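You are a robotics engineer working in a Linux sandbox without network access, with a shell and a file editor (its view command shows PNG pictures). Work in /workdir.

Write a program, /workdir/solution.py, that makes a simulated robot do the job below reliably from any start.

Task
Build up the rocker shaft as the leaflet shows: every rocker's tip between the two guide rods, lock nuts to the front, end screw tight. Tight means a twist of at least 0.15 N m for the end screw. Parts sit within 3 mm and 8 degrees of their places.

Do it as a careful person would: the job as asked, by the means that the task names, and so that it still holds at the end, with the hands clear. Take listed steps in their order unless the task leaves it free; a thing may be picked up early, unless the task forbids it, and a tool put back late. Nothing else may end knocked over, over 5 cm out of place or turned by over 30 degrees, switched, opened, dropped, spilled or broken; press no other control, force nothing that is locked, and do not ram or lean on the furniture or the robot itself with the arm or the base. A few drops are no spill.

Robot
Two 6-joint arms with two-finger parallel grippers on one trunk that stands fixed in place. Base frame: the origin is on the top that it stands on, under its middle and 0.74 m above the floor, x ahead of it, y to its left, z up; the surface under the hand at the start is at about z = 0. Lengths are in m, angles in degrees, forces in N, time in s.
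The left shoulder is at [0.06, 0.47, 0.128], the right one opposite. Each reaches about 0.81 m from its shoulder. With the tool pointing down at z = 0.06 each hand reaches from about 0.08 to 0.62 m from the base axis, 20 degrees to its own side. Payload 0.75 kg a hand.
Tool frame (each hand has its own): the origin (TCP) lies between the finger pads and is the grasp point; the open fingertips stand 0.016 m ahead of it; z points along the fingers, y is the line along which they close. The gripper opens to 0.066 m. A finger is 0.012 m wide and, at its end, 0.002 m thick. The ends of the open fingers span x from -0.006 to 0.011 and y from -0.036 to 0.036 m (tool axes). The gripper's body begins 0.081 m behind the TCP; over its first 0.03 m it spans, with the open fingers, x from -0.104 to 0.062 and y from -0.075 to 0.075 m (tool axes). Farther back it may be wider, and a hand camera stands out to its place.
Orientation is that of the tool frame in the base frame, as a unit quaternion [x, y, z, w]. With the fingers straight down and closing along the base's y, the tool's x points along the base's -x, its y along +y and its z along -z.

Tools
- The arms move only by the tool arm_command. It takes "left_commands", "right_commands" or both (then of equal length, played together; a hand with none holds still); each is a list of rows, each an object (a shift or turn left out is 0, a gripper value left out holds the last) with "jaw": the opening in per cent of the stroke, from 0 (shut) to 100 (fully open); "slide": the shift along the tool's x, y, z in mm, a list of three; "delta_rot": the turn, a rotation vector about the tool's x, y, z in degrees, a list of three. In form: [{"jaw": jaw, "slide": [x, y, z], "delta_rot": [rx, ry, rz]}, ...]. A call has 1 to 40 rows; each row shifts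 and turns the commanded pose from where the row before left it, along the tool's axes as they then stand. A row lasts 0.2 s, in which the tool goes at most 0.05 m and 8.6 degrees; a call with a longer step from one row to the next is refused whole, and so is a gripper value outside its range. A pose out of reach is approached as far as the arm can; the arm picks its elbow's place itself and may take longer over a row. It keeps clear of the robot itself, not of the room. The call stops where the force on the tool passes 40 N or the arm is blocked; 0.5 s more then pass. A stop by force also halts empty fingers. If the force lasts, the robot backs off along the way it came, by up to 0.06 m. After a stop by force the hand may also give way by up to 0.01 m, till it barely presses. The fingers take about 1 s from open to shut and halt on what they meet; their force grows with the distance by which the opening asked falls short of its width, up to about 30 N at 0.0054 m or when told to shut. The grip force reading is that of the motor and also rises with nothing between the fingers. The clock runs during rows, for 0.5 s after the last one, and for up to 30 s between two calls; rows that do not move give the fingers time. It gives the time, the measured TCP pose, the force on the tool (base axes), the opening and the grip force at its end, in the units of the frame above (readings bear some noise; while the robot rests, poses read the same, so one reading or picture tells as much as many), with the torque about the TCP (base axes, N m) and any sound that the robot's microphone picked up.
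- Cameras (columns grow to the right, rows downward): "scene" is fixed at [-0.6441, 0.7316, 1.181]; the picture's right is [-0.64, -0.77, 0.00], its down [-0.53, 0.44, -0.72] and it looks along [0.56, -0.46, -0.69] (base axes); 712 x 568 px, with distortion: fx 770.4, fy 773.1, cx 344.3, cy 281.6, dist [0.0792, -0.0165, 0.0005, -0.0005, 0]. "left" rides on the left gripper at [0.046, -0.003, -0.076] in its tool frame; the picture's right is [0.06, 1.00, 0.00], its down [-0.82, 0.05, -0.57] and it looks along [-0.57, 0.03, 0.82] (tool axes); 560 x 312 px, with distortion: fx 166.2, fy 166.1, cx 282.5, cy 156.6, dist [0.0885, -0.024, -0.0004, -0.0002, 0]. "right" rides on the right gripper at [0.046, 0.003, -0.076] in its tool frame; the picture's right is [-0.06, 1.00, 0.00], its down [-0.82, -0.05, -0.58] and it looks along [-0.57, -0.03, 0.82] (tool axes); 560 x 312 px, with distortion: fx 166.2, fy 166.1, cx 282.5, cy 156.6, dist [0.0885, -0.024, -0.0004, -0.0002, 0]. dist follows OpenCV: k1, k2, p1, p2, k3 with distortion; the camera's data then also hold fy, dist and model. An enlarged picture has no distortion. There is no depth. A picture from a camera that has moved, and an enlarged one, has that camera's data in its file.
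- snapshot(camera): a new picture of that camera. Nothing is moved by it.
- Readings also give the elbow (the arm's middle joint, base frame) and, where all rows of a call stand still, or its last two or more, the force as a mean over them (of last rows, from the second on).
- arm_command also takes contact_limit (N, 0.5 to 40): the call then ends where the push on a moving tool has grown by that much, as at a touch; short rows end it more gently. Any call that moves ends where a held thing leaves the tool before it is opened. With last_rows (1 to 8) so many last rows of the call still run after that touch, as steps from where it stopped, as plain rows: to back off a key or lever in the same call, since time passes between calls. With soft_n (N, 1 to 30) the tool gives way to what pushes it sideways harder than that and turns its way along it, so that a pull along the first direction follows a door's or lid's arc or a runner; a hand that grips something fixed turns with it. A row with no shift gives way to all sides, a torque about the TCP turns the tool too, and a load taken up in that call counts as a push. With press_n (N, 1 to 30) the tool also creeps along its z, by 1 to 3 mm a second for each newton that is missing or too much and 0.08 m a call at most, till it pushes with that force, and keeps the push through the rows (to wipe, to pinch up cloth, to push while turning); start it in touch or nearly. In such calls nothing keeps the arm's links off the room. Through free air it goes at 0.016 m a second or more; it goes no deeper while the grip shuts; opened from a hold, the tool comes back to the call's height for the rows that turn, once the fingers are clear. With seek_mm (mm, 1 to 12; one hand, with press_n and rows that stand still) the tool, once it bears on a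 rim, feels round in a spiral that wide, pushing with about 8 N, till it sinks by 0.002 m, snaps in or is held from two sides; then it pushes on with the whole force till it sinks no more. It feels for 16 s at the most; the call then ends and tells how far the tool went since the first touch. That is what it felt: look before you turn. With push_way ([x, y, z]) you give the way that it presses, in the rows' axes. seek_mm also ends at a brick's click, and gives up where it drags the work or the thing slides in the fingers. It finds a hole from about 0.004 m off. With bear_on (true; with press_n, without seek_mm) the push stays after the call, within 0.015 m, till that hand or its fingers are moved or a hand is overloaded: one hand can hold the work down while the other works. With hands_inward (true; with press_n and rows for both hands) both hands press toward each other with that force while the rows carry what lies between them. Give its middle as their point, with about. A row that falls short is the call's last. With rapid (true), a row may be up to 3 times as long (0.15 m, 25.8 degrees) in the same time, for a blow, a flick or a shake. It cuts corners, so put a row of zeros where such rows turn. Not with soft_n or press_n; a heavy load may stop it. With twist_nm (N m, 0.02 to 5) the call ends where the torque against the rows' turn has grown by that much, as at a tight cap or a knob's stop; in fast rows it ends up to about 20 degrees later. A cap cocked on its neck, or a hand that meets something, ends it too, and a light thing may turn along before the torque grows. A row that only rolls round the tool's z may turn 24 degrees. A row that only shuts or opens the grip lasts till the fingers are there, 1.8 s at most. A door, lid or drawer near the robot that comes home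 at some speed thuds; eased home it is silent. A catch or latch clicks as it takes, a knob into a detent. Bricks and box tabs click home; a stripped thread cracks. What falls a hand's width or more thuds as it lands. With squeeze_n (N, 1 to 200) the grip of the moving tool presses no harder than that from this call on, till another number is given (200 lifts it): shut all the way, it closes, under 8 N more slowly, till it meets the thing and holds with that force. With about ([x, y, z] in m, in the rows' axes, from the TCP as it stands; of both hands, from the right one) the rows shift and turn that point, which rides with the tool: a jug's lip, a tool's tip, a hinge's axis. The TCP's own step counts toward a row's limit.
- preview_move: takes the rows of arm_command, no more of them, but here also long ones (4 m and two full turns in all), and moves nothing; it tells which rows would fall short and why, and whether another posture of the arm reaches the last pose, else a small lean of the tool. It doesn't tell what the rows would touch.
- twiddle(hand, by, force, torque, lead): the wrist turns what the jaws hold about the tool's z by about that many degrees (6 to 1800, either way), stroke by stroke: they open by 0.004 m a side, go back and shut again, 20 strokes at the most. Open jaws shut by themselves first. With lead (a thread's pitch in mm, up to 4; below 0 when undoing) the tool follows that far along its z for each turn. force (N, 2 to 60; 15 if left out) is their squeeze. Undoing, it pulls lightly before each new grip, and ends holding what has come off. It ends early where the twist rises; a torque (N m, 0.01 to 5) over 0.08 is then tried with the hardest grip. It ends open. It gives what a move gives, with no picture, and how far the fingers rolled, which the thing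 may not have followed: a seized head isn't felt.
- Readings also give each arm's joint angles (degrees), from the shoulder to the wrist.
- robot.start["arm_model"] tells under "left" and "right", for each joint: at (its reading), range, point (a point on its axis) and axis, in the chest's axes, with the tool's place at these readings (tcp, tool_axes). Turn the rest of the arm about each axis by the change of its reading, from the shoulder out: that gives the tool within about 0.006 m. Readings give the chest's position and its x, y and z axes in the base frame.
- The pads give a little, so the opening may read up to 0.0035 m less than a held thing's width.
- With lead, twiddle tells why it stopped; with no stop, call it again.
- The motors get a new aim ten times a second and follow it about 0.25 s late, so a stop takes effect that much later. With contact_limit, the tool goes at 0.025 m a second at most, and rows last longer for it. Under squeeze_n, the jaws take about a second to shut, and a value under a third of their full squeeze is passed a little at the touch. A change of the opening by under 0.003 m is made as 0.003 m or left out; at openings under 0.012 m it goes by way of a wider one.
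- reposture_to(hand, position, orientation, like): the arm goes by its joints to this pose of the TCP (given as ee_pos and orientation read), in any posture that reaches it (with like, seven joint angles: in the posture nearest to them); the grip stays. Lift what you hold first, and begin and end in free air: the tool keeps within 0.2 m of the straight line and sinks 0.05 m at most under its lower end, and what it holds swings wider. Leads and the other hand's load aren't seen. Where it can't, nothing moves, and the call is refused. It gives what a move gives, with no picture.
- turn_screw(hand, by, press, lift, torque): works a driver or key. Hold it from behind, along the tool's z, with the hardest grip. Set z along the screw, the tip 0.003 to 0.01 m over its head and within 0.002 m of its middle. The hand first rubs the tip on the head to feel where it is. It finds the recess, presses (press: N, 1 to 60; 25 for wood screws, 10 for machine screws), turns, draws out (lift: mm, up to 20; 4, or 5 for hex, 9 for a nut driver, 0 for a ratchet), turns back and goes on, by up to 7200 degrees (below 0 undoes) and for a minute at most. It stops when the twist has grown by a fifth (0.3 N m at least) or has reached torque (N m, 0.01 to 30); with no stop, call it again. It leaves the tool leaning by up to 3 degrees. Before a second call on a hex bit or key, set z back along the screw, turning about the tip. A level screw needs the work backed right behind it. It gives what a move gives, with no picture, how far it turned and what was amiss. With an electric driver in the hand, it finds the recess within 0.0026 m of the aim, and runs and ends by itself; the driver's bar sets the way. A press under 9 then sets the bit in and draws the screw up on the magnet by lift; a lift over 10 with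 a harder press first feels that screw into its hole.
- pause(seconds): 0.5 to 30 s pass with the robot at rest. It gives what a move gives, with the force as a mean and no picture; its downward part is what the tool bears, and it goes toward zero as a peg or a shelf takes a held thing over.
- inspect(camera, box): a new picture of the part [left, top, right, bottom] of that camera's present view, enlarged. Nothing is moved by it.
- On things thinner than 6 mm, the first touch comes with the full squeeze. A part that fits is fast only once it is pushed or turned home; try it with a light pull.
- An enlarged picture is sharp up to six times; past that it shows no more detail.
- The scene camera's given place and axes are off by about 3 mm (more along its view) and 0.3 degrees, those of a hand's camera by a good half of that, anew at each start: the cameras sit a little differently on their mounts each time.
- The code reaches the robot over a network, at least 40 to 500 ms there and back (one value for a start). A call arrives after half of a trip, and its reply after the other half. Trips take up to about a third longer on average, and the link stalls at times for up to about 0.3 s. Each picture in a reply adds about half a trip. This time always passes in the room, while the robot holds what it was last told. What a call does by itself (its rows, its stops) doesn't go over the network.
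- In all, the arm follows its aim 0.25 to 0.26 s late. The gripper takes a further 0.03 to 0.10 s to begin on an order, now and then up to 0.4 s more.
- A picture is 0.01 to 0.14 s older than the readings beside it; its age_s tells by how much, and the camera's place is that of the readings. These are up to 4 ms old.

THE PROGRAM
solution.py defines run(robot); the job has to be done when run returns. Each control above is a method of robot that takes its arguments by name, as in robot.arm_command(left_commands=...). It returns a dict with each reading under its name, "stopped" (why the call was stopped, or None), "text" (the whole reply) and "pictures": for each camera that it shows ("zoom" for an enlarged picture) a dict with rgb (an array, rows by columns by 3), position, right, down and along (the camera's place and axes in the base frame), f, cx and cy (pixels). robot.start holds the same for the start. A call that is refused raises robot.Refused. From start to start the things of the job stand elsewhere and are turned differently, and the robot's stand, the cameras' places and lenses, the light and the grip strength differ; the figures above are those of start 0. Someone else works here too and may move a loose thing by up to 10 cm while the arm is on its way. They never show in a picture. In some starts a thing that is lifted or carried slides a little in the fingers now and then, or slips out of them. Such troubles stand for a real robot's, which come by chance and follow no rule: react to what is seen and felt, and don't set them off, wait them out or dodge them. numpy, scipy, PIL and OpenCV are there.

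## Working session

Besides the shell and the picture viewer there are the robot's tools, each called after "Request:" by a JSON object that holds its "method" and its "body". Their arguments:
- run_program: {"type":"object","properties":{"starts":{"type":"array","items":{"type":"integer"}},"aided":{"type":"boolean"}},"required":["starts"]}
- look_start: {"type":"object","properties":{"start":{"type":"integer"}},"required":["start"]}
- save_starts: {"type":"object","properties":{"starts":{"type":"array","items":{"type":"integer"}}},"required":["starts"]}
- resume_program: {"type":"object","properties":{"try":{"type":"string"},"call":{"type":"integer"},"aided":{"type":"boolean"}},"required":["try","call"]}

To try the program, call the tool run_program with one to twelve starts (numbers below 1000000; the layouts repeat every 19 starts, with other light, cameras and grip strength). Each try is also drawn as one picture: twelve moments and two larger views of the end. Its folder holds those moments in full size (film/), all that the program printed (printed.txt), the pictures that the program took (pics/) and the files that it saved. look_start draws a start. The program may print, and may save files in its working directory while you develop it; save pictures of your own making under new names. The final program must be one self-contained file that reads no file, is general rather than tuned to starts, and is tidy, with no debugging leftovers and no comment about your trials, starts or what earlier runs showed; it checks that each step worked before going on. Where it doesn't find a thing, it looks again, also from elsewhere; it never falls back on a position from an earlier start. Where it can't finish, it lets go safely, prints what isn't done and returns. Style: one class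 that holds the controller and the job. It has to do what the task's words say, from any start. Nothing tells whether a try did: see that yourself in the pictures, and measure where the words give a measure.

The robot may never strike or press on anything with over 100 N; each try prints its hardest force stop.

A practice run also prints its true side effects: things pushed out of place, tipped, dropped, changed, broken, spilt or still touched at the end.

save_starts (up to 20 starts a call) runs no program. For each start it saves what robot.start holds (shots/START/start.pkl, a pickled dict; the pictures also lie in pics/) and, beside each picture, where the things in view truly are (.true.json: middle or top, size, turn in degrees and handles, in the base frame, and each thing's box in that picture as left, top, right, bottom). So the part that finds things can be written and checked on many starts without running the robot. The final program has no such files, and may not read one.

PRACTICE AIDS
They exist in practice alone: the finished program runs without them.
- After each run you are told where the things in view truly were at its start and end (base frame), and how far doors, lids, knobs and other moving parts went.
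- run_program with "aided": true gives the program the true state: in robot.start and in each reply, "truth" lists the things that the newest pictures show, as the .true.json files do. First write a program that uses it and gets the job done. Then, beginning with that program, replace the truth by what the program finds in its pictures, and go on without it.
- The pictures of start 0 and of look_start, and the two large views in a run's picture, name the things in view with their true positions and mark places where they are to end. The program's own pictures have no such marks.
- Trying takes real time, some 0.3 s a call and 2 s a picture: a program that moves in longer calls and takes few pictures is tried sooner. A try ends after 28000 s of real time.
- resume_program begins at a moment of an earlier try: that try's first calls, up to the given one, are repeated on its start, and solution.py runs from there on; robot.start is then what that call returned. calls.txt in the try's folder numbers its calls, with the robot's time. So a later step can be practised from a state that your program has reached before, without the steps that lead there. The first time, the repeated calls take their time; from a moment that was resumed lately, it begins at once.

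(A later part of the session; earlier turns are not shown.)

Request:
{"method": "run_program", "body": {"starts": [124,125,126,127,128,129,130,131,132,133,134,135], "aided": true}}

```text
start 124: the program ran to its end; ended at 1390 s after 848 calls; force stops 0; side effects: none; picture: runs/047_start124/film.png
truly, at the start (base frame, m): thrust collar middle [0.06, -0.063, 0.005], turned -114.0 degrees; exhaust rocker middle [0.072, 0.239, 0.008], turned -121.0 degrees; shaft pedestal middle [0.127, -0.132, 0.01], turned -100.0 degrees; intake rocker middle [0.151, 0.185, 0.008], turned -85.0 degrees; spacer sleeve middle [0.22, -0.259, 0.01], turned -89.0 degrees; intake rocker middle [0.227, 0.208, 0.008], turned -91.0 degrees; shaft pedestal middle [0.274, -0.062, 0.01], turned -93.0 degrees; exhaust rocker middle [0.171, 0.35, 0.008], turned -74.0 degrees; spacer sleeve middle [0.226, -0.139, 0.01], turned -54.0 degrees; exhaust rocker middle [0.293, 0.35, 0.008], turned -127.0 degrees; shaft pedestal middle [0.378, -0.117, 0.01], turned -75.0 degrees; intake rocker middle [0.383, 0.071, 0.008], turned -111.0 degrees; thrust collar middle [0.113, -0.074, 0.005], turned -73.0 degrees; shaft end cap middle [0.206, -0.212, 0.006], turned -88.0 degrees; end screw middle [0.084, -0.293, 0.031], turned -115.0 degrees; hex key middle [0.147, -0.323, 0.048], turned -115.0 degrees
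truly, at the end (base frame, m): thrust collar middle [0.2, 0.055, 0.247], turned 165.0 degrees; exhaust rocker middle [0.199, 0.049, 0.162], turned -86.0 degrees; shaft pedestal middle [0.207, 0.055, 0.216], turned -92.0 degrees; intake rocker middle [0.199, 0.049, 0.126], turned -85.0 degrees; spacer sleeve middle [0.2, 0.055, 0.108], turned 136.0 degrees; intake rocker middle [0.199, 0.049, 0.09], turned -90.0 degrees; shaft pedestal middle [0.207, 0.055, 0.144], turned -92.0 degrees; exhaust rocker middle [0.199, 0.049, 0.198], turned -89.0 degrees; spacer sleeve middle [0.2, 0.055, 0.18], turned 165.0 degrees; exhaust rocker middle [0.199, 0.049, 0.054], turned -85.0 degrees; shaft pedestal middle [0.207, 0.055, 0.072], turned -90.0 degrees; intake rocker middle [0.199, 0.049, 0.234], turned -90.0 degrees; thrust collar middle [0.2, 0.055, 0.041], turned -150.0 degrees; shaft end cap middle [0.2, 0.055, 0.259], turned 121.0 degrees; end screw middle [0.2, 0.055, 0.26], turned 96.0 degrees; hex key middle [0.146, -0.324, 0.048], turned 63.0 degrees
t=1375 v236]  jaws 0 F=[2.8, 3.9, -1.3] T=[0.02, -0.19, -0.02] w=23.2 g=6.0
[839 t=1376 v236]  nudge z 25.5 err [-0.05 -0.   -0.39 -0.44  0.1   1.29] F=[1.7, 0.9, 3.3] T=[-0.01, 0.05, 0.14] w=23.2 g=5.9
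[840 t=1377 v236]  nudge z 19.0 err [ 0.06  0.05 -0.8   0.13 -0.31  1.4 ] F=[1.0, 1.5, 2.6] T=[-0.14, 0.09, 0.08] w=23.2 g=5.6
[841 t=1379 v236]  nudge z 12.5 err [ 0.04  0.29 -1.02  0.68 -0.74  1.7 ] F=[-0.6, 0.5, 4.0] T=[-0.12, 0.05, 0.05] w=23.2 g=5.4
[842 t=1380 v236]  nudge z 6.0 err [ 0.29 -0.08 -0.89  0.08 -0.37  1.94] F=[3.8, 5.3, 3.5] T=[-0.18, 0.0, 0.01] w=23.2 g=6.0
[843 t=1381 v236]  jaws 36 F=[1.3, 3.0, 0.8] T=[-0.11, 0.15, -0.05] w=36.1 g=0.0
[845 t=1384 v237]  track key ok p [ 146.9  -319.63    5.63] axis [-0.33 -1.19] yaw 61.9 agree 0.71   jig [200.51  57.42]
[845 t=1384 v237]  track block ok p [ 147.11 -320.21    0.01] axis [-0.  0.] yaw -115.7 agree 1.00   jig [200.51  57.42]
The rocker shaft is built up and its end screw is tight.
[845 t=1384 v237] MARK clear_hands

start 125: the program ran to its end; ended at 1084 s after 733 calls; force stops 0; side effects: none; picture: runs/047_start125/film.png
truly, at the start (base frame, m): thrust collar middle [0.068, -0.074, 0.005], turned -68.0 degrees; exhaust rocker middle [-0.02, 0.187, 0.008], turned -99.0 degrees; shaft pedestal middle [0.098, -0.15, 0.01], turned -68.0 degrees; intake rocker middle [0.048, 0.121, 0.008], turned -108.0 degrees; spacer sleeve middle [-0.002, -0.115, 0.01], turned -56.0 degrees; intake rocker middle [0.138, 0.205, 0.008], turned -85.0 degrees; shaft pedestal middle [0.265, -0.07, 0.01], turned -94.0 degrees; exhaust rocker middle [0.063, 0.273, 0.008], turned -55.0 degrees; spacer sleeve middle [0.235, -0.154, 0.01], turned -58.0 degrees; exhaust rocker middle [0.205, 0.357, 0.008], turned -62.0 degrees; shaft pedestal middle [0.334, -0.02, 0.01], turned -56.0 degrees; intake rocker middle [0.304, 0.07, 0.008], turned -127.0 degrees; thrust collar middle [0.184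, -0.061, 0.005], turned -90.0 degrees; shaft end cap middle [0.342, -0.106, 0.006], turned -73.0 degrees; end screw middle [0.22, -0.283, 0.031], turned -79.0 degrees; leaflet middle [0.438, 0.43, 0.133], turned -89.0 degrees
truly, at the end (base frame, m): thrust collar middle [0.15, 0.055, 0.247], turned -125.0 degrees; exhaust rocker middle [0.149, 0.049, 0.198], turned -90.0 degrees; shaft pedestal middle [0.157, 0.055, 0.144], turned -93.0 degrees; intake rocker middle [0.149, 0.049, 0.234], turned -90.0 degrees; spacer sleeve middle [0.15, 0.055, 0.18], turned -134.0 degrees; intake rocker middle [0.149, 0.049, 0.126], turned -93.0 degrees; shaft pedestal middle [0.157, 0.055, 0.216], turned -89.0 degrees; exhaust rocker middle [0.149, 0.049, 0.162], turned -92.0 degrees; spacer sleeve middle [0.15, 0.056, 0.108], turned -178.0 degrees; exhaust rocker middle [0.149, 0.049, 0.054], turned -86.0 degrees; shaft pedestal middle [0.157, 0.055, 0.072], turned -93.0 degrees; intake rocker middle [0.149, 0.049, 0.09], turned -89.0 degrees; thrust collar middle [0.15, 0.055, 0.041], turned -179.0 degrees; shaft end cap middle [0.051, 0.024, 0.014], turned -35.0 degrees; end screw middle [0.22, -0.283, 0.031], turned -79.0 degrees; hex key middle [0.289, -0.27, 0.048], turned -79.0 degrees
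 t=1058 v289] MISHAP the cap is no longer where it was ['mount', 'fetch', 'take_or_rake', 'pick', 'approach', 'approach', 'look']
Trying again: the cap is no longer where it was
[723 t=1061 v289]  jaws 66.0 F=[1.4, 0.2, 3.6] T=[-0.03, -0.03, -0.14] w=66.1 g=0.0
[726 t=1069 v291] NEW cap [ 208.29 -308.83   49.53] -168 LYING 90
[728 t=1069 v293] PICK cap [ 207.84 -311.18] yaw 13 right cost 0.2 48 lean 60 head -180 [ 33.56   2.68 126.2   18.52  78.38  19.81]
[729 t=1072 v293]  jaws 48 F=[-0.5, 0.0, -5.1] T=[0.09, -0.13, 0.09] w=48.1 g=0.1
[731 t=1076 v294] LOSE cap [ 207.84 -311.18   49.53]
[731 t=1076 v294] LOSE cap [ 207.84 -311.18   49.53]
[731 t=1076 v294] MISHAP the cap is no longer where it was ['mount', 'fetch', 'take_or_rake', 'pick', 'approach', 'approach', 'look']
Stopped: the cap is no longer where it was. Not done: part 14 (cap), the check of part 14, the end screw, running the screw down, setting the key, tightening, putting the key back.
[731 t=1076 v294] MARK clear_hands

start 126: the program ran to its end; ended at 1850 s after 950 calls; force stops 0; side effects: none; picture: runs/047_start126/film.png
truly, at the start (base frame, m): thrust collar middle [0.101, -0.003, 0.005], turned -118.0 degrees; exhaust rocker middle [0.054, 0.291, 0.008], turned -59.0 degrees; shaft pedestal middle [0.048, -0.127, 0.01], turned -101.0 degrees; intake rocker middle [0.1, 0.135, 0.008], turned -97.0 degrees; spacer sleeve middle [0.27, -0.102, 0.01], turned -130.0 degrees; intake rocker middle [0.209, 0.204, 0.008], turned -74.0 degrees; shaft pedestal middle [0.2, -0.13, 0.01], turned -99.0 degrees; exhaust rocker middle [0.187, 0.334, 0.008], turned -97.0 degrees; spacer sleeve middle [0.345, -0.169, 0.01], turned -120.0 degrees; exhaust rocker middle [0.268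, 0.323, 0.008], turned -94.0 degrees; shaft pedestal middle [0.379, -0.021, 0.01], turned -104.0 degrees; intake rocker middle [0.314, 0.127, 0.008], turned -110.0 degrees; thrust collar middle [0.318, 0.022, 0.005], turned -71.0 degrees; shaft end cap middle [0.324, -0.092, 0.006], turned -82.0 degrees; end screw middle [0.15, -0.346, 0.031], turned -64.0 degrees; leaflet middle [0.44, 0.412, 0.133], turned -82.0 degrees
truly, at the end (base frame, m): thrust collar middle [0.2, 0.055, 0.247], turned -149.0 degrees; exhaust rocker middle [0.199, 0.049, 0.198], turned -90.0 degrees; shaft pedestal middle [0.207, 0.055, 0.216], turned -90.0 degrees; intake rocker middle [0.199, 0.049, 0.234], turned -91.0 degrees; spacer sleeve middle [0.2, 0.055, 0.108], turned 59.0 degrees; intake rocker middle [0.199, 0.049, 0.126], turned -93.0 degrees; shaft pedestal middle [0.207, 0.055, 0.144], turned -92.0 degrees; exhaust rocker middle [0.199, 0.049, 0.162], turned -90.0 degrees; spacer sleeve middle [0.2, 0.055, 0.18], turned 105.0 degrees; exhaust rocker middle [0.199, 0.049, 0.054], turned -86.0 degrees; shaft pedestal middle [0.207, 0.055, 0.072], turned -90.0 degrees; intake rocker middle [0.199, 0.049, 0.09], turned -86.0 degrees; thrust collar middle [0.2, 0.055, 0.041], turned -120.0 degrees; shaft end cap middle [0.2, 0.055, 0.259], turned 175.0 degrees; end screw middle [0.2, 0.055, 0.26], turned 38.0 degrees; hex key middle [0.214, -0.316, 0.048], turned -64.0 degrees
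 t=1828 v264]  jaws 0 F=[-0.2, -0.8, 1.2] T=[-0.01, 0.12, 0.07] w=15.6 g=7.9
[941 t=1829 v264]  nudge z 25.5 err [-0.02 -0.35 -0.56  0.28  0.02 -0.7 ] F=[1.2, -1.4, 3.6] T=[0.06, 0.15, 0.03] w=15.6 g=7.5
[942 t=1830 v264]  nudge z 19.0 err [ 0.64  0.07  0.81 -0.47 -0.57 -1.89] F=[-0.2, 0.7, 3.3] T=[0.02, 0.15, 0.03] w=15.6 g=7.3
[943 t=1832 v264]  nudge z 12.5 err [ 1.98 -0.41  0.82 -0.08 -1.48 -1.91] F=[1.1, -2.1, 2.7] T=[0.04, 0.11, 0.01] w=15.6 g=7.1
[944 t=1833 v264]  nudge z 6.0 err [ 1.2  -0.29 -0.96 -0.11 -0.16 -0.24] F=[5.5, -0.4, -0.9] T=[-0.11, 0.19, 0.1] w=15.6 g=7.0
[945 t=1835 v264]  jaws 36 F=[5.1, 0.6, -2.8] T=[-0.05, 0.16, 0.07] w=35.3 g=0.0
[947 t=1838 v265]  track key ok p [ 209.48 -317.69    5.14] axis [ 0.47 -0.81] yaw -64.2 agree 0.97   jig [196.37  53.32]
[947 t=1838 v265]  track block ok p [ 209.31 -317.52   -0.  ] axis [0. 0.] yaw -64.4 agree 1.00   jig [196.37  53.32]
The rocker shaft is built up and its end screw is tight.
[947 t=1838 v265] MARK clear_hands

start 127: the program ran to its end; ended at 1493 s after 915 calls; force stops 0; side effects: none; picture: runs/047_start127/film.png
truly, at the start (base frame, m): thrust collar middle [0.216, 0.138, 0.005], turned 108.0 degrees; exhaust rocker middle [0.254, -0.285, 0.008], turned 118.0 degrees; shaft pedestal middle [0.321, 0.167, 0.01], turned 56.0 degrees; intake rocker middle [0.296, -0.138, 0.008], turned 130.0 degrees; spacer sleeve middle [0.214, 0.253, 0.01], turned 96.0 degrees; intake rocker middle [0.2, -0.182, 0.008], turned 80.0 degrees; shaft pedestal middle [0.2, 0.196, 0.01], turned 73.0 degrees; exhaust rocker middle [0.14, -0.301, 0.008], turned 94.0 degrees; spacer sleeve middle [0.076, 0.183, 0.01], turned 97.0 degrees; exhaust rocker middle [0.05, -0.298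, 0.008], turned 71.0 degrees; shaft pedestal middle [-0.086, 0.077, 0.01], turned 119.0 degrees; intake rocker middle [0.109, -0.185, 0.008], turned 77.0 degrees; thrust collar middle [0.033, 0.087, 0.005], turned 86.0 degrees; shaft end cap middle [0.092, 0.248, 0.006], turned 125.0 degrees; end screw middle [0.241, 0.32, 0.031], turned 83.0 degrees; hex key middle [0.172, 0.329, 0.048], turned 83.0 degrees
truly, at the end (base frame, m): thrust collar middle [0.15, -0.005, 0.041], turned -119.0 degrees; exhaust rocker middle [0.152, 0.001, 0.054], turned 86.0 degrees; shaft pedestal middle [0.143, -0.005, 0.072], turned 89.0 degrees; intake rocker middle [0.151, 0.001, 0.09], turned 88.0 degrees; spacer sleeve middle [0.15, -0.005, 0.108], turned -124.0 degrees; intake rocker middle [0.152, 0.001, 0.126], turned 86.0 degrees; shaft pedestal middle [0.143, -0.005, 0.144], turned 87.0 degrees; exhaust rocker middle [0.151, 0.001, 0.162], turned 93.0 degrees; spacer sleeve middle [0.15, -0.005, 0.18], turned 179.0 degrees; exhaust rocker middle [0.151, 0.001, 0.198], turned 91.0 degrees; shaft pedestal middle [0.143, -0.005, 0.216], turned 90.0 degrees; intake rocker middle [0.151, 0.001, 0.234], turned 90.0 degrees; thrust collar middle [0.15, -0.005, 0.247], turned 162.0 degrees; shaft end cap middle [0.15, -0.005, 0.259], turned -123.0 degrees; end screw middle [0.15, -0.005, 0.26], turned -171.0 degrees; hex key middle [0.172, 0.328, 0.048], turned 84.0 degrees

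[905 t=1474 v264]  jaws 0 F=[-0.3, -0.7, 2.5] T=[-0.13, 0.0, 0.04] w=23.2 g=8.4
[906 t=1476 v264]  nudge z 25.5 err [ 0.03 -0.61  0.24 -0.18 -0.09 -0.19] F=[0.9, -1.9, 4.2] T=[0.01, 0.2, 0.09] w=23.2 g=7.6
[907 t=1477 v264]  nudge z 19.0 err [ 0.07 -0.78  0.47 -0.08 -0.92 -0.14] F=[0.8, -1.5, 3.7] T=[0.04, 0.21, 0.08] w=23.2 g=7.7
[908 t=1478 v264]  nudge z 12.5 err [-0.32 -0.42 -0.4   0.15 -0.06 -0.1 ] F=[1.0, 0.8, 4.2] T=[0.02, 0.16, 0.07] w=23.2 g=7.9
[909 t=1479 v264]  nudge z 6.0 err [-0.1  -0.17  0.77 -0.41 -0.73  0.02] F=[-0.8, 2.3, 4.8] T=[0.06, 0.03, -0.04] w=23.2 g=7.7
[910 t=1480 v264]  jaws 36 F=[0.5, -0.1, 2.2] T=[0.18, 0.06, -0.02] w=36.2 g=0.0
[912 t=1483 v265]  track key ok p [164.33 326.44   5.43] axis [ 0.19 -0.81] yaw 81.3 agree 0.76   jig [142.07  -7.41]
[912 t=1483 v265]  track block ok p [164.55 325.92  -0.01] axis [ 0.   -0.01] yaw 82.9 agree 0.91   jig [142.07  -7.41]
The rocker shaft is built up and its end screw is tight.
[912 t=1483 v265] MARK clear_hands

start 128: the program ran to its end; ended at 1566 s after 911 calls; force stops 0; side effects: none; picture: runs/047_start128/film.png
truly, at the start (base frame, m): thrust collar middle [0.126, -0.041, 0.005], turned -74.0 degrees; exhaust rocker middle [0.063, 0.267, 0.008], turned -77.0 degrees; shaft pedestal middle [0.069, -0.111, 0.01], turned -93.0 degrees; intake rocker middle [0.071, 0.145, 0.008], turned -103.0 degrees; spacer sleeve middle [0.198, -0.132, 0.01], turned -68.0 degrees; intake rocker middle [0.308, 0.09, 0.008], turned -61.0 degrees; shaft pedestal middle [0.364, -0.054, 0.01], turned -67.0 degrees; exhaust rocker middle [0.183, 0.219, 0.008], turned -54.0 degrees; spacer sleeve middle [0.135, -0.149, 0.01], turned -116.0 degrees; exhaust rocker middle [0.236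, 0.349, 0.008], turned -64.0 degrees; shaft pedestal middle [0.273, -0.149, 0.01], turned -60.0 degrees; intake rocker middle [0.273, 0.244, 0.008], turned -109.0 degrees; thrust collar middle [0.301, -0.052, 0.005], turned -68.0 degrees; shaft end cap middle [0.21, -0.194, 0.006], turned -118.0 degrees; end screw middle [0.09, -0.303, 0.031], turned -67.0 degrees; leaflet middle [0.466, 0.4, 0.133], turned -92.0 degrees
truly, at the end (base frame, m): thrust collar middle [0.2, 0.055, 0.247], turned -106.0 degrees; exhaust rocker middle [0.199, 0.049, 0.198], turned -90.0 degrees; shaft pedestal middle [0.207, 0.055, 0.216], turned -90.0 degrees; intake rocker middle [0.199, 0.049, 0.234], turned -90.0 degrees; spacer sleeve middle [0.2, 0.055, 0.108], turned 150.0 degrees; intake rocker middle [0.199, 0.049, 0.126], turned -91.0 degrees; shaft pedestal middle [0.207, 0.055, 0.072], turned -92.0 degrees; exhaust rocker middle [0.199, 0.049, 0.054], turned -91.0 degrees; spacer sleeve middle [0.2, 0.055, 0.18], turned 118.0 degrees; exhaust rocker middle [0.199, 0.049, 0.162], turned -86.0 degrees; shaft pedestal middle [0.207, 0.055, 0.144], turned -90.0 degrees; intake rocker middle [0.199, 0.049, 0.09], turned -90.0 degrees; thrust collar middle [0.2, 0.055, 0.041], turned -179.0 degrees; shaft end cap middle [0.2, 0.055, 0.259], turned 92.0 degrees; end screw middle [0.2, 0.055, 0.26], turned 165.0 degrees; hex key middle [0.155, -0.277, 0.048], turned -69.0 degrees
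546 v259]  jaws 0 F=[1.3, 1.3, 0.4] T=[0.14, -0.07, -0.06] w=23.2 g=6.6
[902 t=1548 v259]  nudge z 25.5 err [-0.6  -0.07 -0.35 -0.28 -0.2   0.7 ] F=[2.4, 3.1, 2.4] T=[0.05, 0.18, 0.08] w=23.2 g=6.7
[903 t=1549 v259]  nudge z 19.0 err [-1.08  0.12 -1.05 -0.37  0.06  1.01] F=[1.1, 2.4, 3.9] T=[-0.03, 0.17, -0.03] w=23.2 g=6.3
[904 t=1550 v259]  nudge z 12.5 err [ 0.14  0.06 -1.53 -0.3  -0.78  0.61] F=[1.8, 0.0, 4.4] T=[-0.04, 0.16, -0.07] w=23.2 g=5.8
[905 t=1552 v259]  nudge z 6.0 err [-0.09  0.49 -1.25 -0.37 -0.25  0.61] F=[2.2, -0.7, 3.8] T=[-0.03, 0.21, -0.04] w=23.2 g=6.3
[906 t=1553 v259]  jaws 36 F=[2.9, -0.2, 2.1] T=[-0.05, 0.14, 0.0] w=36.3 g=0.0
[908 t=1556 v260]  track key ok p [ 146.38 -280.01    4.95] axis [0.16 0.41] yaw -68.6 agree 0.70   jig [194.94  50.43]
[908 t=1556 v260]  track block ok p [ 146.3  -279.89   -0.  ] axis [-0.01  0.  ] yaw -67.6 agree 1.00   jig [194.94  50.43]
The rocker shaft is built up and its end screw is tight.
[908 t=1556 v260] MARK clear_hands

start 129: the program ran to its end; ended at 2147 s after 1245 calls; force stops 0; side effects: rs key is still touched; picture: runs/047_start129/film.png
truly, at the start (base frame, m): thrust collar middle [0.062, -0.059, 0.005], turned -69.0 degrees; exhaust rocker middle [0.062, 0.221, 0.008], turned -118.0 degrees; shaft pedestal middle [0.084, -0.129, 0.01], turned -100.0 degrees; intake rocker middle [0.142, 0.2, 0.008], turned -87.0 degrees; spacer sleeve middle [0.093, -0.239, 0.01], turned -95.0 degrees; intake rocker middle [0.084, 0.07, 0.008], turned -77.0 degrees; shaft pedestal middle [0.343, -0.018, 0.01], turned -101.0 degrees; exhaust rocker middle [0.199, 0.305, 0.008], turned -54.0 degrees; spacer sleeve middle [0.343, -0.149, 0.01], turned -101.0 degrees; exhaust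 rocker middle [0.276, 0.296, 0.008], turned -84.0 degrees; shaft pedestal middle [0.408, -0.091, 0.01], turned -59.0 degrees; intake rocker middle [0.212, 0.187, 0.008], turned -80.0 degrees; thrust collar middle [0.294, 0.039, 0.005], turned -102.0 degrees; shaft end cap middle [0.395, -0.156, 0.006], turned -53.0 degrees; end screw middle [0.159, -0.31, 0.031], turned -85.0 degrees; leaflet middle [0.445, 0.409, 0.133], turned -95.0 degrees
truly, at the end (base frame, m): thrust collar middle [0.2, 0.055, 0.041], turned -150.0 degrees; exhaust rocker middle [0.199, 0.049, 0.162], turned -86.0 degrees; shaft pedestal middle [0.207, 0.055, 0.216], turned -91.0 degrees; intake rocker middle [0.199, 0.049, 0.126], turned -85.0 degrees; spacer sleeve middle [0.2, 0.055, 0.18], turned 135.0 degrees; intake rocker middle [0.199, 0.049, 0.234], turned -90.0 degrees; shaft pedestal middle [0.207, 0.055, 0.144], turned -89.0 degrees; exhaust rocker middle [0.199, 0.049, 0.198], turned -90.0 degrees; spacer sleeve middle [0.2, 0.055, 0.108], turned 120.0 degrees; exhaust rocker middle [0.199, 0.049, 0.054], turned -86.0 degrees; shaft pedestal middle [0.207, 0.055, 0.072], turned -94.0 degrees; intake rocker middle [0.199, 0.049, 0.09], turned -85.0 degrees; thrust collar middle [0.2, 0.055, 0.247], turned -17.0 degrees; shaft end cap middle [0.2, 0.055, 0.259], turned 128.0 degrees; end screw middle [0.2, 0.055, 0.26], turned -78.0 degrees; hex key middle [0.197, -0.311, 0.096], turned 6.0 degrees
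109 v438]  jaws 0 F=[-6.6, -2.0, -0.2] T=[0.01, -0.15, -0.14] w=14.8 g=32.7
[1227 t=2109 v439]  track key ok p [ 213.14 -310.08   52.89] axis [-0.31 -0.48] yaw 5.8 agree 0.91 inhand [67.89  0.05 52.02] jig [202.25  52.51]
Trying again: the block is no longer where it was
[1237 t=2128 v444] NEW block [ 186.03 -273.6     0.  ] 6 
[1242 t=2144 v447]  track block GONE p [ 198.75 -313.21   -0.  ] axis [-0.  0.] yaw -174.7 agree 0.05   jig [202.25  52.51]
[1242 t=2144 v447] LOSE block [ 198.75 -313.21   -0.  ]
[1242 t=2144 v447] MISHAP the block is no longer where it was ['clear_hands', 'put_away', 'put_key_back', 'insert']
[1243 t=2145 v447]  jaws 0 F=[-0.3, 1.8, 2.1] T=[0.02, -0.13, -0.12] w=14.8 g=33.0
[1244 t=2146 v447]  jaws 0 F=[0.1, 1.8, 2.7] T=[0.01, -0.11, -0.15] w=14.8 g=32.5
[1245 t=2146 v448]  track key ok p [ 199.65 -313.47   52.78] axis [-0.33  0.02] yaw 4.8 agree 0.87 inhand [67.95  0.09 51.82] jig [202.25  52.51]
The hands are not clear: the block is no longer where it was.

start 130: the program ran to its end; ended at 1268 s after 821 calls; force stops 1, the hardest at 40 N; side effects: none; picture: runs/047_start130/film.png
truly, at the start (base frame, m): thrust collar middle [0.15, -0.005, 0.005], turned -119.0 degrees; exhaust rocker middle [0.074, 0.184, 0.008], turned -116.0 degrees; shaft pedestal middle [0.092, -0.095, 0.01], turned -84.0 degrees; intake rocker middle [0.087, 0.083, 0.008], turned -102.0 degrees; spacer sleeve middle [0.079, -0.257, 0.01], turned -69.0 degrees; intake rocker middle [0.208, 0.153, 0.008], turned -115.0 degrees; shaft pedestal middle [0.171, -0.184, 0.01], turned -94.0 degrees; exhaust rocker middle [0.195, 0.283, 0.008], turned -96.0 degrees; spacer sleeve middle [0.17, -0.238, 0.01], turned -98.0 degrees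; exhaust rocker middle [0.253, 0.252, 0.008], turned -97.0 degrees; shaft pedestal middle [0.48, -0.109, 0.01], turned -58.0 degrees; intake rocker middle [0.375, 0.079, 0.008], turned -85.0 degrees; thrust collar middle [0.226, -0.126, 0.005], turned -108.0 degrees; shaft end cap middle [0.275, -0.21, 0.006], turned -52.0 degrees; end screw middle [0.29, -0.388, 0.031], turned -68.0 degrees; hex key middle [0.355, -0.361, 0.048], turned -68.0 degrees
truly, at the end (base frame, m): thrust collar middle [0.25, 0.005, 0.247], turned -108.0 degrees; exhaust rocker middle [0.249, -0.001, 0.198], turned -90.0 degrees; shaft pedestal middle [0.257, 0.005, 0.216], turned -90.0 degrees; intake rocker middle [0.249, -0.001, 0.234], turned -90.0 degrees; spacer sleeve middle [0.25, 0.005, 0.18], turned 167.0 degrees; intake rocker middle [0.249, -0.001, 0.09], turned -85.0 degrees; shaft pedestal middle [0.257, 0.005, 0.144], turned -92.0 degrees; exhaust rocker middle [0.249, -0.001, 0.162], turned -89.0 degrees; spacer sleeve middle [0.25, 0.005, 0.108], turned 127.0 degrees; exhaust rocker middle [0.249, -0.001, 0.054], turned -86.0 degrees; shaft pedestal middle [0.257, 0.005, 0.072], turned -91.0 degrees; intake rocker middle [0.249, -0.001, 0.126], turned -90.0 degrees; thrust collar middle [0.25, 0.005, 0.041], turned 150.0 degrees; shaft end cap middle [0.25, 0.005, 0.259], turned 166.0 degrees; end screw middle [0.25, 0.005, 0.26], turned 150.0 degrees; hex key middle [0.352, -0.362, 0.048], turned -67.0 degrees
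 12.5 err [ 1.29  0.47 -0.1   0.44 -0.62 -1.86] F=[-2.5, 1.1, 1.1] T=[-0.05, -0.1, -0.13] w=15.5 g=7.2
   [815 arm_command]  stops so far: 1, the hardest at 40 N
[815 t=1253 v215]  nudge z 6.0 err [ 0.69  0.29  0.38  0.89 -0.24 -0.52] F=[4.0, -1.4, 3.2] T=[-0.02, 0.04, 0.19] w=15.5 g=7.1
   [816 arm_command]  stops so far: 1, the hardest at 40 N
[816 t=1255 v215]  jaws 36 F=[0.1, 0.3, -0.1] T=[0.08, 0.09, 0.0] w=35.6 g=0.0
   [817 arm_command]  stops so far: 1, the hardest at 40 N
[818 t=1258 v216]  track key ok p [ 350.09 -361.31    5.33] axis [-0.26 -0.11] yaw -67.5 agree 0.99   jig [246.59   4.13]
[818 t=1258 v216]  track block ok p [ 350.01 -361.18   -0.02] axis [ 0. -0.] yaw -67.7 agree 0.96   jig [246.59   4.13]
The rocker shaft is built up and its end screw is tight.
[818 t=1258 v216] MARK clear_hands 
   [819 reposture_to]  stops so far: 1, the hardest at 40 N
   [820 arm_command]  stops so far: 1, the hardest at 40 N
   [821 arm_command]  stops so far: 1, the hardest at 40 N

start 131: the program ran to its end; ended at 1248 s after 760 calls; force stops 0; side effects: none; picture: runs/047_start131/film.png
truly, at the start (base frame, m): thrust collar middle [0.162, -0.062, 0.005], turned -107.0 degrees; exhaust rocker middle [0.089, 0.305, 0.008], turned -60.0 degrees; shaft pedestal middle [0.095, -0.142, 0.01], turned -122.0 degrees; intake rocker middle [0.047, 0.182, 0.008], turned -92.0 degrees; spacer sleeve middle [0.131, -0.215, 0.01], turned -107.0 degrees; intake rocker middle [0.326, 0.09, 0.008], turned -91.0 degrees; shaft pedestal middle [0.318, -0.04, 0.01], turned -78.0 degrees; exhaust rocker middle [0.185, 0.303, 0.008], turned -109.0 degrees; spacer sleeve middle [0.236, -0.177, 0.01], turned -82.0 degrees; exhaust rocker middle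 [0.316, 0.323, 0.008], turned -91.0 degrees; shaft pedestal middle [0.334, -0.116, 0.01], turned -75.0 degrees; intake rocker middle [0.411, 0.076, 0.008], turned -129.0 degrees; thrust collar middle [0.239, -0.061, 0.005], turned -91.0 degrees; shaft end cap middle [0.184, -0.131, 0.006], turned -105.0 degrees; end screw middle [0.193, -0.317, 0.031], turned -76.0 degrees; hex key middle [0.261, -0.3, 0.048], turned -76.0 degrees
truly, at the end (base frame, m): thrust collar middle [0.2, 0.055, 0.247], turned -164.0 degrees; exhaust rocker middle [0.199, 0.049, 0.198], turned -90.0 degrees; shaft pedestal middle [0.207, 0.055, 0.216], turned -91.0 degrees; intake rocker middle [0.199, 0.049, 0.234], turned -91.0 degrees; spacer sleeve middle [0.2, 0.055, 0.18], turned 104.0 degrees; intake rocker middle [0.199, 0.049, 0.09], turned -87.0 degrees; shaft pedestal middle [0.207, 0.055, 0.144], turned -93.0 degrees; exhaust rocker middle [0.198, 0.049, 0.162], turned -92.0 degrees; spacer sleeve middle [0.2, 0.055, 0.108], turned 120.0 degrees; exhaust rocker middle [0.199, 0.049, 0.054], turned -88.0 degrees; shaft pedestal middle [0.207, 0.055, 0.072], turned -91.0 degrees; intake rocker middle [0.198, 0.049, 0.126], turned -95.0 degrees; thrust collar middle [0.2, 0.055, 0.041], turned 150.0 degrees; shaft end cap middle [0.2, 0.055, 0.259], turned 119.0 degrees; end screw middle [0.2, 0.055, 0.26], turned 84.0 degrees; hex key middle [0.26, -0.302, 0.048], turned -75.0 degrees
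50 t=1228 v213]  jaws 0 F=[0.9, 1.0, 2.5] T=[0.0, 0.07, 0.19] w=15.4 g=6.5
[751 t=1229 v213]  nudge z 25.5 err [-0.18 -0.15 -0.5   0.62 -0.13 -0.58] F=[8.4, 0.3, 0.1] T=[0.06, 0.08, 0.03] w=15.4 g=6.7
[752 t=1230 v213]  nudge z 19.0 err [ 0.64  0.31  1.4   0.28 -1.   -1.39] F=[-0.9, 1.5, 2.0] T=[-0.08, 0.08, 0.03] w=15.4 g=6.8
[753 t=1231 v213]  nudge z 12.5 err [-0.    0.54 -0.07  0.08  0.18 -0.17] F=[8.1, 1.9, -0.4] T=[-0.06, 0.12, 0.1] w=15.4 g=6.9
[754 t=1233 v213]  nudge z 6.0 err [ 0.14 -0.12  0.32  0.4  -0.18 -0.73] F=[-0.5, -1.8, 4.0] T=[-0.03, 0.07, 0.0] w=15.4 g=6.8
[755 t=1234 v213]  jaws 36 F=[-0.6, 1.2, 0.6] T=[-0.15, -0.04, -0.07] w=35.4 g=0.2
[757 t=1237 v214]  track key ok p [ 263.62 -298.42    5.46] axis [-0.01 -0.72] yaw -75.0 agree 0.97   jig [201.11  56.35]
[757 t=1237 v214]  track block ok p [ 263.6  -298.37    0.  ] axis [0. 0.] yaw -75.8 agree 1.00   jig [201.11  56.35]
The rocker shaft is built up and its end screw is tight.
[757 t=1237 v214] MARK clear_hands

start 132: the program ran to its end; ended at 1671 s after 1086 calls; force stops 0; side effects: none; picture: runs/047_start132/film.png
truly, at the start (base frame, m): thrust collar middle [0.223, -0.099, 0.005], turned -67.0 degrees; exhaust rocker middle [0.025, 0.166, 0.008], turned -57.0 degrees; shaft pedestal middle [-0.013, -0.084, 0.01], turned -81.0 degrees; intake rocker middle [0.101, 0.134, 0.008], turned -89.0 degrees; spacer sleeve middle [0.016, -0.259, 0.01], turned -79.0 degrees; intake rocker middle [0.164, 0.146, 0.008], turned -91.0 degrees; shaft pedestal middle [0.099, -0.194, 0.01], turned -92.0 degrees; exhaust rocker middle [0.102, 0.285, 0.008], turned -93.0 degrees; spacer sleeve middle [0.297, -0.133, 0.01], turned -68.0 degrees; exhaust rocker middle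 [0.222, 0.293, 0.008], turned -66.0 degrees; shaft pedestal middle [0.168, -0.2, 0.01], turned -96.0 degrees; intake rocker middle [0.329, 0.025, 0.008], turned -130.0 degrees; thrust collar middle [0.247, -0.013, 0.005], turned -65.0 degrees; shaft end cap middle [0.336, -0.248, 0.006], turned -62.0 degrees; end screw middle [0.158, -0.325, 0.031], turned -115.0 degrees; hex key middle [0.221, -0.354, 0.048], turned -115.0 degrees
truly, at the end (base frame, m): thrust collar middle [0.15, 0.005, 0.041], turned 176.0 degrees; exhaust rocker middle [0.149, -0.001, 0.198], turned -89.0 degrees; shaft pedestal middle [0.157, 0.005, 0.216], turned -89.0 degrees; intake rocker middle [0.149, -0.001, 0.234], turned -88.0 degrees; spacer sleeve middle [0.15, 0.005, 0.18], turned -154.0 degrees; intake rocker middle [0.149, -0.001, 0.09], turned -86.0 degrees; shaft pedestal middle [0.157, 0.005, 0.072], turned -91.0 degrees; exhaust rocker middle [0.149, -0.001, 0.162], turned -87.0 degrees; spacer sleeve middle [0.15, 0.005, 0.108], turned 155.0 degrees; exhaust rocker middle [0.149, -0.001, 0.054], turned -86.0 degrees; shaft pedestal middle [0.157, 0.005, 0.144], turned -92.0 degrees; intake rocker middle [0.149, -0.001, 0.126], turned -85.0 degrees; thrust collar middle [0.15, 0.005, 0.247], turned -138.0 degrees; shaft end cap middle [0.15, 0.005, 0.259], turned -84.0 degrees; end screw middle [0.15, 0.005, 0.26], turned 134.0 degrees; hex key middle [0.219, -0.354, 0.048], turned -116.0 degrees
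310]  jaws 0 F=[0.0, 0.6, 2.3] T=[-0.05, 0.21, -0.04] w=23.2 g=6.5
[1077 t=1655 v310]  nudge z 25.5 err [ 0.79  0.69 -1.5   0.51 -0.06 -1.55] F=[-0.9, -1.4, 4.7] T=[-0.02, 0.21, -0.1] w=23.2 g=7.1
[1078 t=1656 v310]  nudge z 19.0 err [ 0.63  0.22 -0.73  0.25 -0.67 -2.25] F=[1.6, -2.3, 3.5] T=[-0.08, 0.17, 0.02] w=23.2 g=6.7
[1079 t=1657 v310]  nudge z 12.5 err [ 1.   -0.36 -0.33 -0.01 -0.3  -0.42] F=[4.5, -0.3, 3.5] T=[-0.06, 0.17, 0.04] w=23.2 g=6.4
[1080 t=1659 v310]  nudge z 6.0 err [ 0.92 -0.59 -0.83 -0.46 -0.72 -0.28] F=[1.0, 0.4, 2.9] T=[-0.08, 0.13, 0.01] w=23.2 g=6.5
[1081 t=1660 v310]  jaws 36 F=[0.3, -1.8, -0.8] T=[0.1, 0.07, 0.07] w=36.2 g=0.0
[1083 t=1663 v311]  track key ok p [ 218.01 -353.16    4.87] axis [0.25 1.23] yaw -114.2 agree 0.77   jig [150.04   7.36]
[1083 t=1663 v311]  track block ok p [ 218.48 -352.59    0.01] axis [0. 0.] yaw -115.6 agree 0.97   jig [150.04   7.36]
The rocker shaft is built up and its end screw is tight.
[1083 t=1663 v311] MARK clear_hands

start 133: the program ran to its end; ended at 1507 s after 840 calls; force stops 0; side effects: none; picture: runs/047_start133/film.png
truly, at the start (base frame, m): thrust collar middle [0.092, -0.115, 0.005], turned -106.0 degrees; exhaust rocker middle [0.027, 0.161, 0.008], turned -78.0 degrees; shaft pedestal middle [-0.002, -0.153, 0.01], turned -91.0 degrees; intake rocker middle [0.095, 0.197, 0.008], turned -89.0 degrees; spacer sleeve middle [0.152, -0.199, 0.01], turned -124.0 degrees; intake rocker middle [0.164, 0.143, 0.008], turned -89.0 degrees; shaft pedestal middle [0.06, -0.195, 0.01], turned -99.0 degrees; exhaust rocker middle [0.149, 0.26, 0.008], turned -91.0 degrees; spacer sleeve middle [0.098, -0.273, 0.01], turned -121.0 degrees; exhaust rocker middle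 [0.205, 0.29, 0.008], turned -98.0 degrees; shaft pedestal middle [0.255, -0.082, 0.01], turned -72.0 degrees; intake rocker middle [0.28, 0.03, 0.008], turned -67.0 degrees; thrust collar middle [0.177, -0.123, 0.005], turned -93.0 degrees; shaft end cap middle [0.275, -0.158, 0.006], turned -105.0 degrees; end screw middle [0.261, -0.342, 0.031], turned -78.0 degrees; hex key middle [0.329, -0.328, 0.048], turned -78.0 degrees
truly, at the end (base frame, m): thrust collar middle [0.15, 0.005, 0.247], turned -154.0 degrees; exhaust rocker middle [0.149, -0.001, 0.198], turned -90.0 degrees; shaft pedestal middle [0.157, 0.005, 0.216], turned -90.0 degrees; intake rocker middle [0.149, -0.001, 0.234], turned -89.0 degrees; spacer sleeve middle [0.15, 0.005, 0.108], turned 86.0 degrees; intake rocker middle [0.149, -0.001, 0.126], turned -85.0 degrees; shaft pedestal middle [0.157, 0.005, 0.144], turned -91.0 degrees; exhaust rocker middle [0.149, -0.001, 0.162], turned -90.0 degrees; spacer sleeve middle [0.15, 0.005, 0.18], turned 120.0 degrees; exhaust rocker middle [0.148, -0.001, 0.054], turned -95.0 degrees; shaft pedestal middle [0.157, 0.005, 0.072], turned -90.0 degrees; intake rocker middle [0.149, -0.001, 0.09], turned -85.0 degrees; thrust collar middle [0.15, 0.004, 0.041], turned 180.0 degrees; shaft end cap middle [0.15, 0.005, 0.259], turned 174.0 degrees; end screw middle [0.15, 0.005, 0.26], turned -179.0 degrees; hex key middle [0.326, -0.326, 0.048], turned 101.0 degrees
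7 v233]  jaws 0 F=[0.6, 0.5, 2.5] T=[-0.02, 0.04, -0.1] w=23.3 g=6.7
[831 t=1488 v233]  nudge z 25.5 err [-0.33  0.78 -0.31  0.19 -0.02 -0.65] F=[1.1, -0.3, 2.5] T=[-0.22, 0.04, 0.01] w=23.3 g=6.8
[832 t=1489 v233]  nudge z 19.0 err [ 0.5  -1.08 -0.3  -0.51 -0.67 -1.08] F=[-4.2, -1.1, 1.2] T=[-0.18, -0.11, -0.06] w=23.3 g=6.5
[833 t=1491 v233]  nudge z 12.5 err [ 0.32 -1.05  0.27  0.13 -0.59 -0.04] F=[0.3, -0.6, 4.5] T=[-0.09, 0.15, 0.12] w=23.3 g=6.9
[834 t=1492 v233]  nudge z 6.0 err [-0.16 -1.8  -0.97 -0.17  0.1   0.14] F=[6.1, 2.9, 2.0] T=[-0.18, 0.11, -0.07] w=23.3 g=6.6
[835 t=1493 v233]  jaws 36 F=[4.1, 1.6, 0.9] T=[-0.15, 0.14, -0.01] w=36.3 g=0.2
[837 t=1496 v234]  track key ok p [ 325.57 -325.7     4.43] axis [-1.18  2.06] yaw 103.5 agree 0.79   jig [149.3    8.02]
[837 t=1496 v234]  track block ok p [ 325.23 -325.25   -0.01] axis [-0.  0.] yaw -77.8 agree 0.64   jig [149.3    8.02]
The rocker shaft is built up and its end screw is tight.
[837 t=1496 v234] MARK clear_hands

start 134: the program ran to its end; ended at 1426 s after 796 calls; force stops 0; side effects: none; picture: runs/047_start134/film.png
truly, at the start (base frame, m): thrust collar middle [0.105, 0.004, 0.005], turned -87.0 degrees; exhaust rocker middle [0.01, 0.254, 0.008], turned -65.0 degrees; shaft pedestal middle [0.087, -0.11, 0.01], turned -109.0 degrees; intake rocker middle [0.083, 0.174, 0.008], turned -84.0 degrees; spacer sleeve middle [0.11, -0.242, 0.01], turned -79.0 degrees; intake rocker middle [0.328, 0.086, 0.008], turned -100.0 degrees; shaft pedestal middle [0.294, -0.04, 0.01], turned -126.0 degrees; exhaust rocker middle [0.201, 0.325, 0.008], turned -76.0 degrees; spacer sleeve middle [0.314, -0.121, 0.01], turned -103.0 degrees; exhaust rocker middle [0.203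, 0.199, 0.008], turned -74.0 degrees; shaft pedestal middle [0.412, -0.058, 0.01], turned -95.0 degrees; intake rocker middle [0.286, 0.227, 0.008], turned -57.0 degrees; thrust collar middle [0.185, -0.079, 0.005], turned -107.0 degrees; shaft end cap middle [0.184, -0.155, 0.006], turned -71.0 degrees; end screw middle [0.272, -0.281, 0.031], turned -112.0 degrees; hex key middle [0.337, -0.307, 0.048], turned -112.0 degrees
truly, at the end (base frame, m): thrust collar middle [0.2, 0.055, 0.247], turned -103.0 degrees; exhaust rocker middle [0.199, 0.049, 0.198], turned -90.0 degrees; shaft pedestal middle [0.207, 0.055, 0.216], turned -90.0 degrees; intake rocker middle [0.199, 0.049, 0.234], turned -90.0 degrees; spacer sleeve middle [0.2, 0.055, 0.18], turned 149.0 degrees; intake rocker middle [0.198, 0.049, 0.126], turned -95.0 degrees; shaft pedestal middle [0.207, 0.055, 0.144], turned -91.0 degrees; exhaust rocker middle [0.199, 0.049, 0.162], turned -86.0 degrees; spacer sleeve middle [0.2, 0.055, 0.108], turned 153.0 degrees; exhaust rocker middle [0.199, 0.049, 0.054], turned -87.0 degrees; shaft pedestal middle [0.206, 0.054, 0.072], turned -94.0 degrees; intake rocker middle [0.199, 0.049, 0.09], turned -86.0 degrees; thrust collar middle [0.2, 0.055, 0.041], turned 180.0 degrees; shaft end cap middle [0.2, 0.055, 0.259], turned 137.0 degrees; end screw middle [0.2, 0.055, 0.26], turned 88.0 degrees; hex key middle [0.336, -0.307, 0.048], turned 69.0 degrees
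=1405 v209]  jaws 0 F=[1.4, 3.4, 1.8] T=[-0.19, -0.13, 0.0] w=23.1 g=7.5
[787 t=1406 v209]  nudge z 25.5 err [-0.11  0.21 -1.31  0.84 -1.01  0.94] F=[2.1, -0.3, 3.7] T=[0.07, 0.05, 0.13] w=23.1 g=7.8
[788 t=1408 v209]  nudge z 19.0 err [ 0.13 -1.92 -1.24 -0.1   0.11  1.08] F=[-0.4, 0.8, 4.5] T=[-0.15, -0.02, -0.03] w=23.1 g=7.8
[789 t=1409 v209]  nudge z 12.5 err [ 0.64 -0.57 -0.45  0.62 -0.62  1.26] F=[-1.0, 2.1, 3.5] T=[-0.06, 0.02, -0.08] w=23.1 g=7.4
[790 t=1410 v209]  nudge z 6.0 err [ 0.59 -0.1  -0.06  1.04 -1.06  1.61] F=[0.2, -1.0, 3.4] T=[0.14, 0.09, 0.07] w=23.1 g=6.9
[791 t=1412 v209]  jaws 36 F=[-2.3, 0.5, 0.4] T=[0.0, -0.05, -0.09] w=36.2 g=0.0
[793 t=1415 v210]  track key ok p [ 341.08 -304.88    5.33] axis [-0.01  0.61] yaw 67.2 agree 0.68   jig [202.73  57.27]
[793 t=1415 v210]  track block ok p [ 340.98 -303.94   -0.  ] axis [0. 0.] yaw -111.6 agree 1.00   jig [202.73  57.27]
The rocker shaft is built up and its end screw is tight.
[793 t=1415 v210] MARK clear_hands

start 135: the program ran to its end; ended at 1417 s after 827 calls; force stops 0; side effects: none; picture: runs/047_start135/film.png
truly, at the start (base frame, m): thrust collar middle [0.133, -0.034, 0.005], turned -85.0 degrees; exhaust rocker middle [0.09, 0.133, 0.008], turned -112.0 degrees; shaft pedestal middle [0.175, -0.196, 0.01], turned -98.0 degrees; intake rocker middle [0.194, 0.178, 0.008], turned -69.0 degrees; spacer sleeve middle [0.203, -0.257, 0.01], turned -76.0 degrees; intake rocker middle [0.264, 0.137, 0.008], turned -95.0 degrees; shaft pedestal middle [0.359, -0.108, 0.01], turned -70.0 degrees; exhaust rocker middle [0.153, 0.283, 0.008], turned -53.0 degrees; spacer sleeve middle [0.253, -0.205, 0.01], turned -121.0 degrees; exhaust rocker middle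 [0.313, 0.286, 0.008], turned -105.0 degrees; shaft pedestal middle [0.357, -0.183, 0.01], turned -128.0 degrees; intake rocker middle [0.439, 0.091, 0.008], turned -98.0 degrees; thrust collar middle [0.265, -0.138, 0.005], turned -69.0 degrees; shaft end cap middle [0.34, -0.279, 0.006], turned -88.0 degrees; end screw middle [0.207, -0.34, 0.031], turned -124.0 degrees; hex key middle [0.265, -0.379, 0.048], turned -124.0 degrees
truly, at the end (base frame, m): thrust collar middle [0.25, 0.005, 0.247], turned -103.0 degrees; exhaust rocker middle [0.248, -0.001, 0.162], turned -91.0 degrees; shaft pedestal middle [0.257, 0.005, 0.216], turned -91.0 degrees; intake rocker middle [0.249, -0.001, 0.126], turned -85.0 degrees; spacer sleeve middle [0.25, 0.005, 0.18], turned 136.0 degrees; intake rocker middle [0.249, -0.001, 0.09], turned -85.0 degrees; shaft pedestal middle [0.257, 0.005, 0.072], turned -92.0 degrees; exhaust rocker middle [0.249, -0.001, 0.198], turned -90.0 degrees; spacer sleeve middle [0.25, 0.005, 0.108], turned 117.0 degrees; exhaust rocker middle [0.248, 0.0, 0.054], turned -95.0 degrees; shaft pedestal middle [0.257, 0.005, 0.144], turned -92.0 degrees; intake rocker middle [0.249, -0.001, 0.234], turned -90.0 degrees; thrust collar middle [0.25, 0.005, 0.041], turned -115.0 degrees; shaft end cap middle [0.25, 0.005, 0.259], turned 138.0 degrees; end screw middle [0.25, 0.005, 0.26], turned 101.0 degrees; hex key middle [0.265, -0.377, 0.048], turned -122.0 degrees
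=1400 v219]  jaws 0 F=[0.6, 0.4, 2.0] T=[-0.15, 0.05, -0.01] w=15.6 g=7.2
[818 t=1402 v219]  nudge z 25.5 err [-1.   -0.51 -1.14  0.14  0.   -0.57] F=[2.1, 0.6, 4.3] T=[-0.05, 0.19, 0.11] w=15.6 g=7.0
[819 t=1403 v219]  nudge z 19.0 err [-1.21 -0.73 -1.19 -0.01 -0.09 -0.68] F=[1.5, 0.9, 3.5] T=[-0.09, 0.1, -0.07] w=15.6 g=6.8
[820 t=1404 v219]  nudge z 12.5 err [-1.26 -1.05 -0.65 -0.09 -0.19 -0.97] F=[1.4, 0.8, 3.7] T=[-0.1, 0.18, -0.01] w=15.6 g=7.1
[821 t=1406 v219]  nudge z 6.0 err [-1.19 -0.96 -0.63 -0.17 -0.3  -1.26] F=[1.8, 0.5, 3.3] T=[-0.01, 0.14, 0.05] w=15.6 g=6.9
[822 t=1407 v219]  jaws 36 F=[3.0, 1.9, 2.6] T=[0.02, 0.17, 0.01] w=35.5 g=0.0
[824 t=1410 v220]  track key ok p [ 261.97 -382.3     5.27] axis [0.13 0.82] yaw -123.3 agree 0.95   jig [250.5    0.56]
[824 t=1410 v220]  track block ok p [ 261.68 -382.63   -0.01] axis [ 0.01 -0.  ] yaw -123.6 agree 0.97   jig [250.5    0.56]
The rocker shaft is built up and its end screw is tight.
[824 t=1410 v220] MARK clear_hands
```

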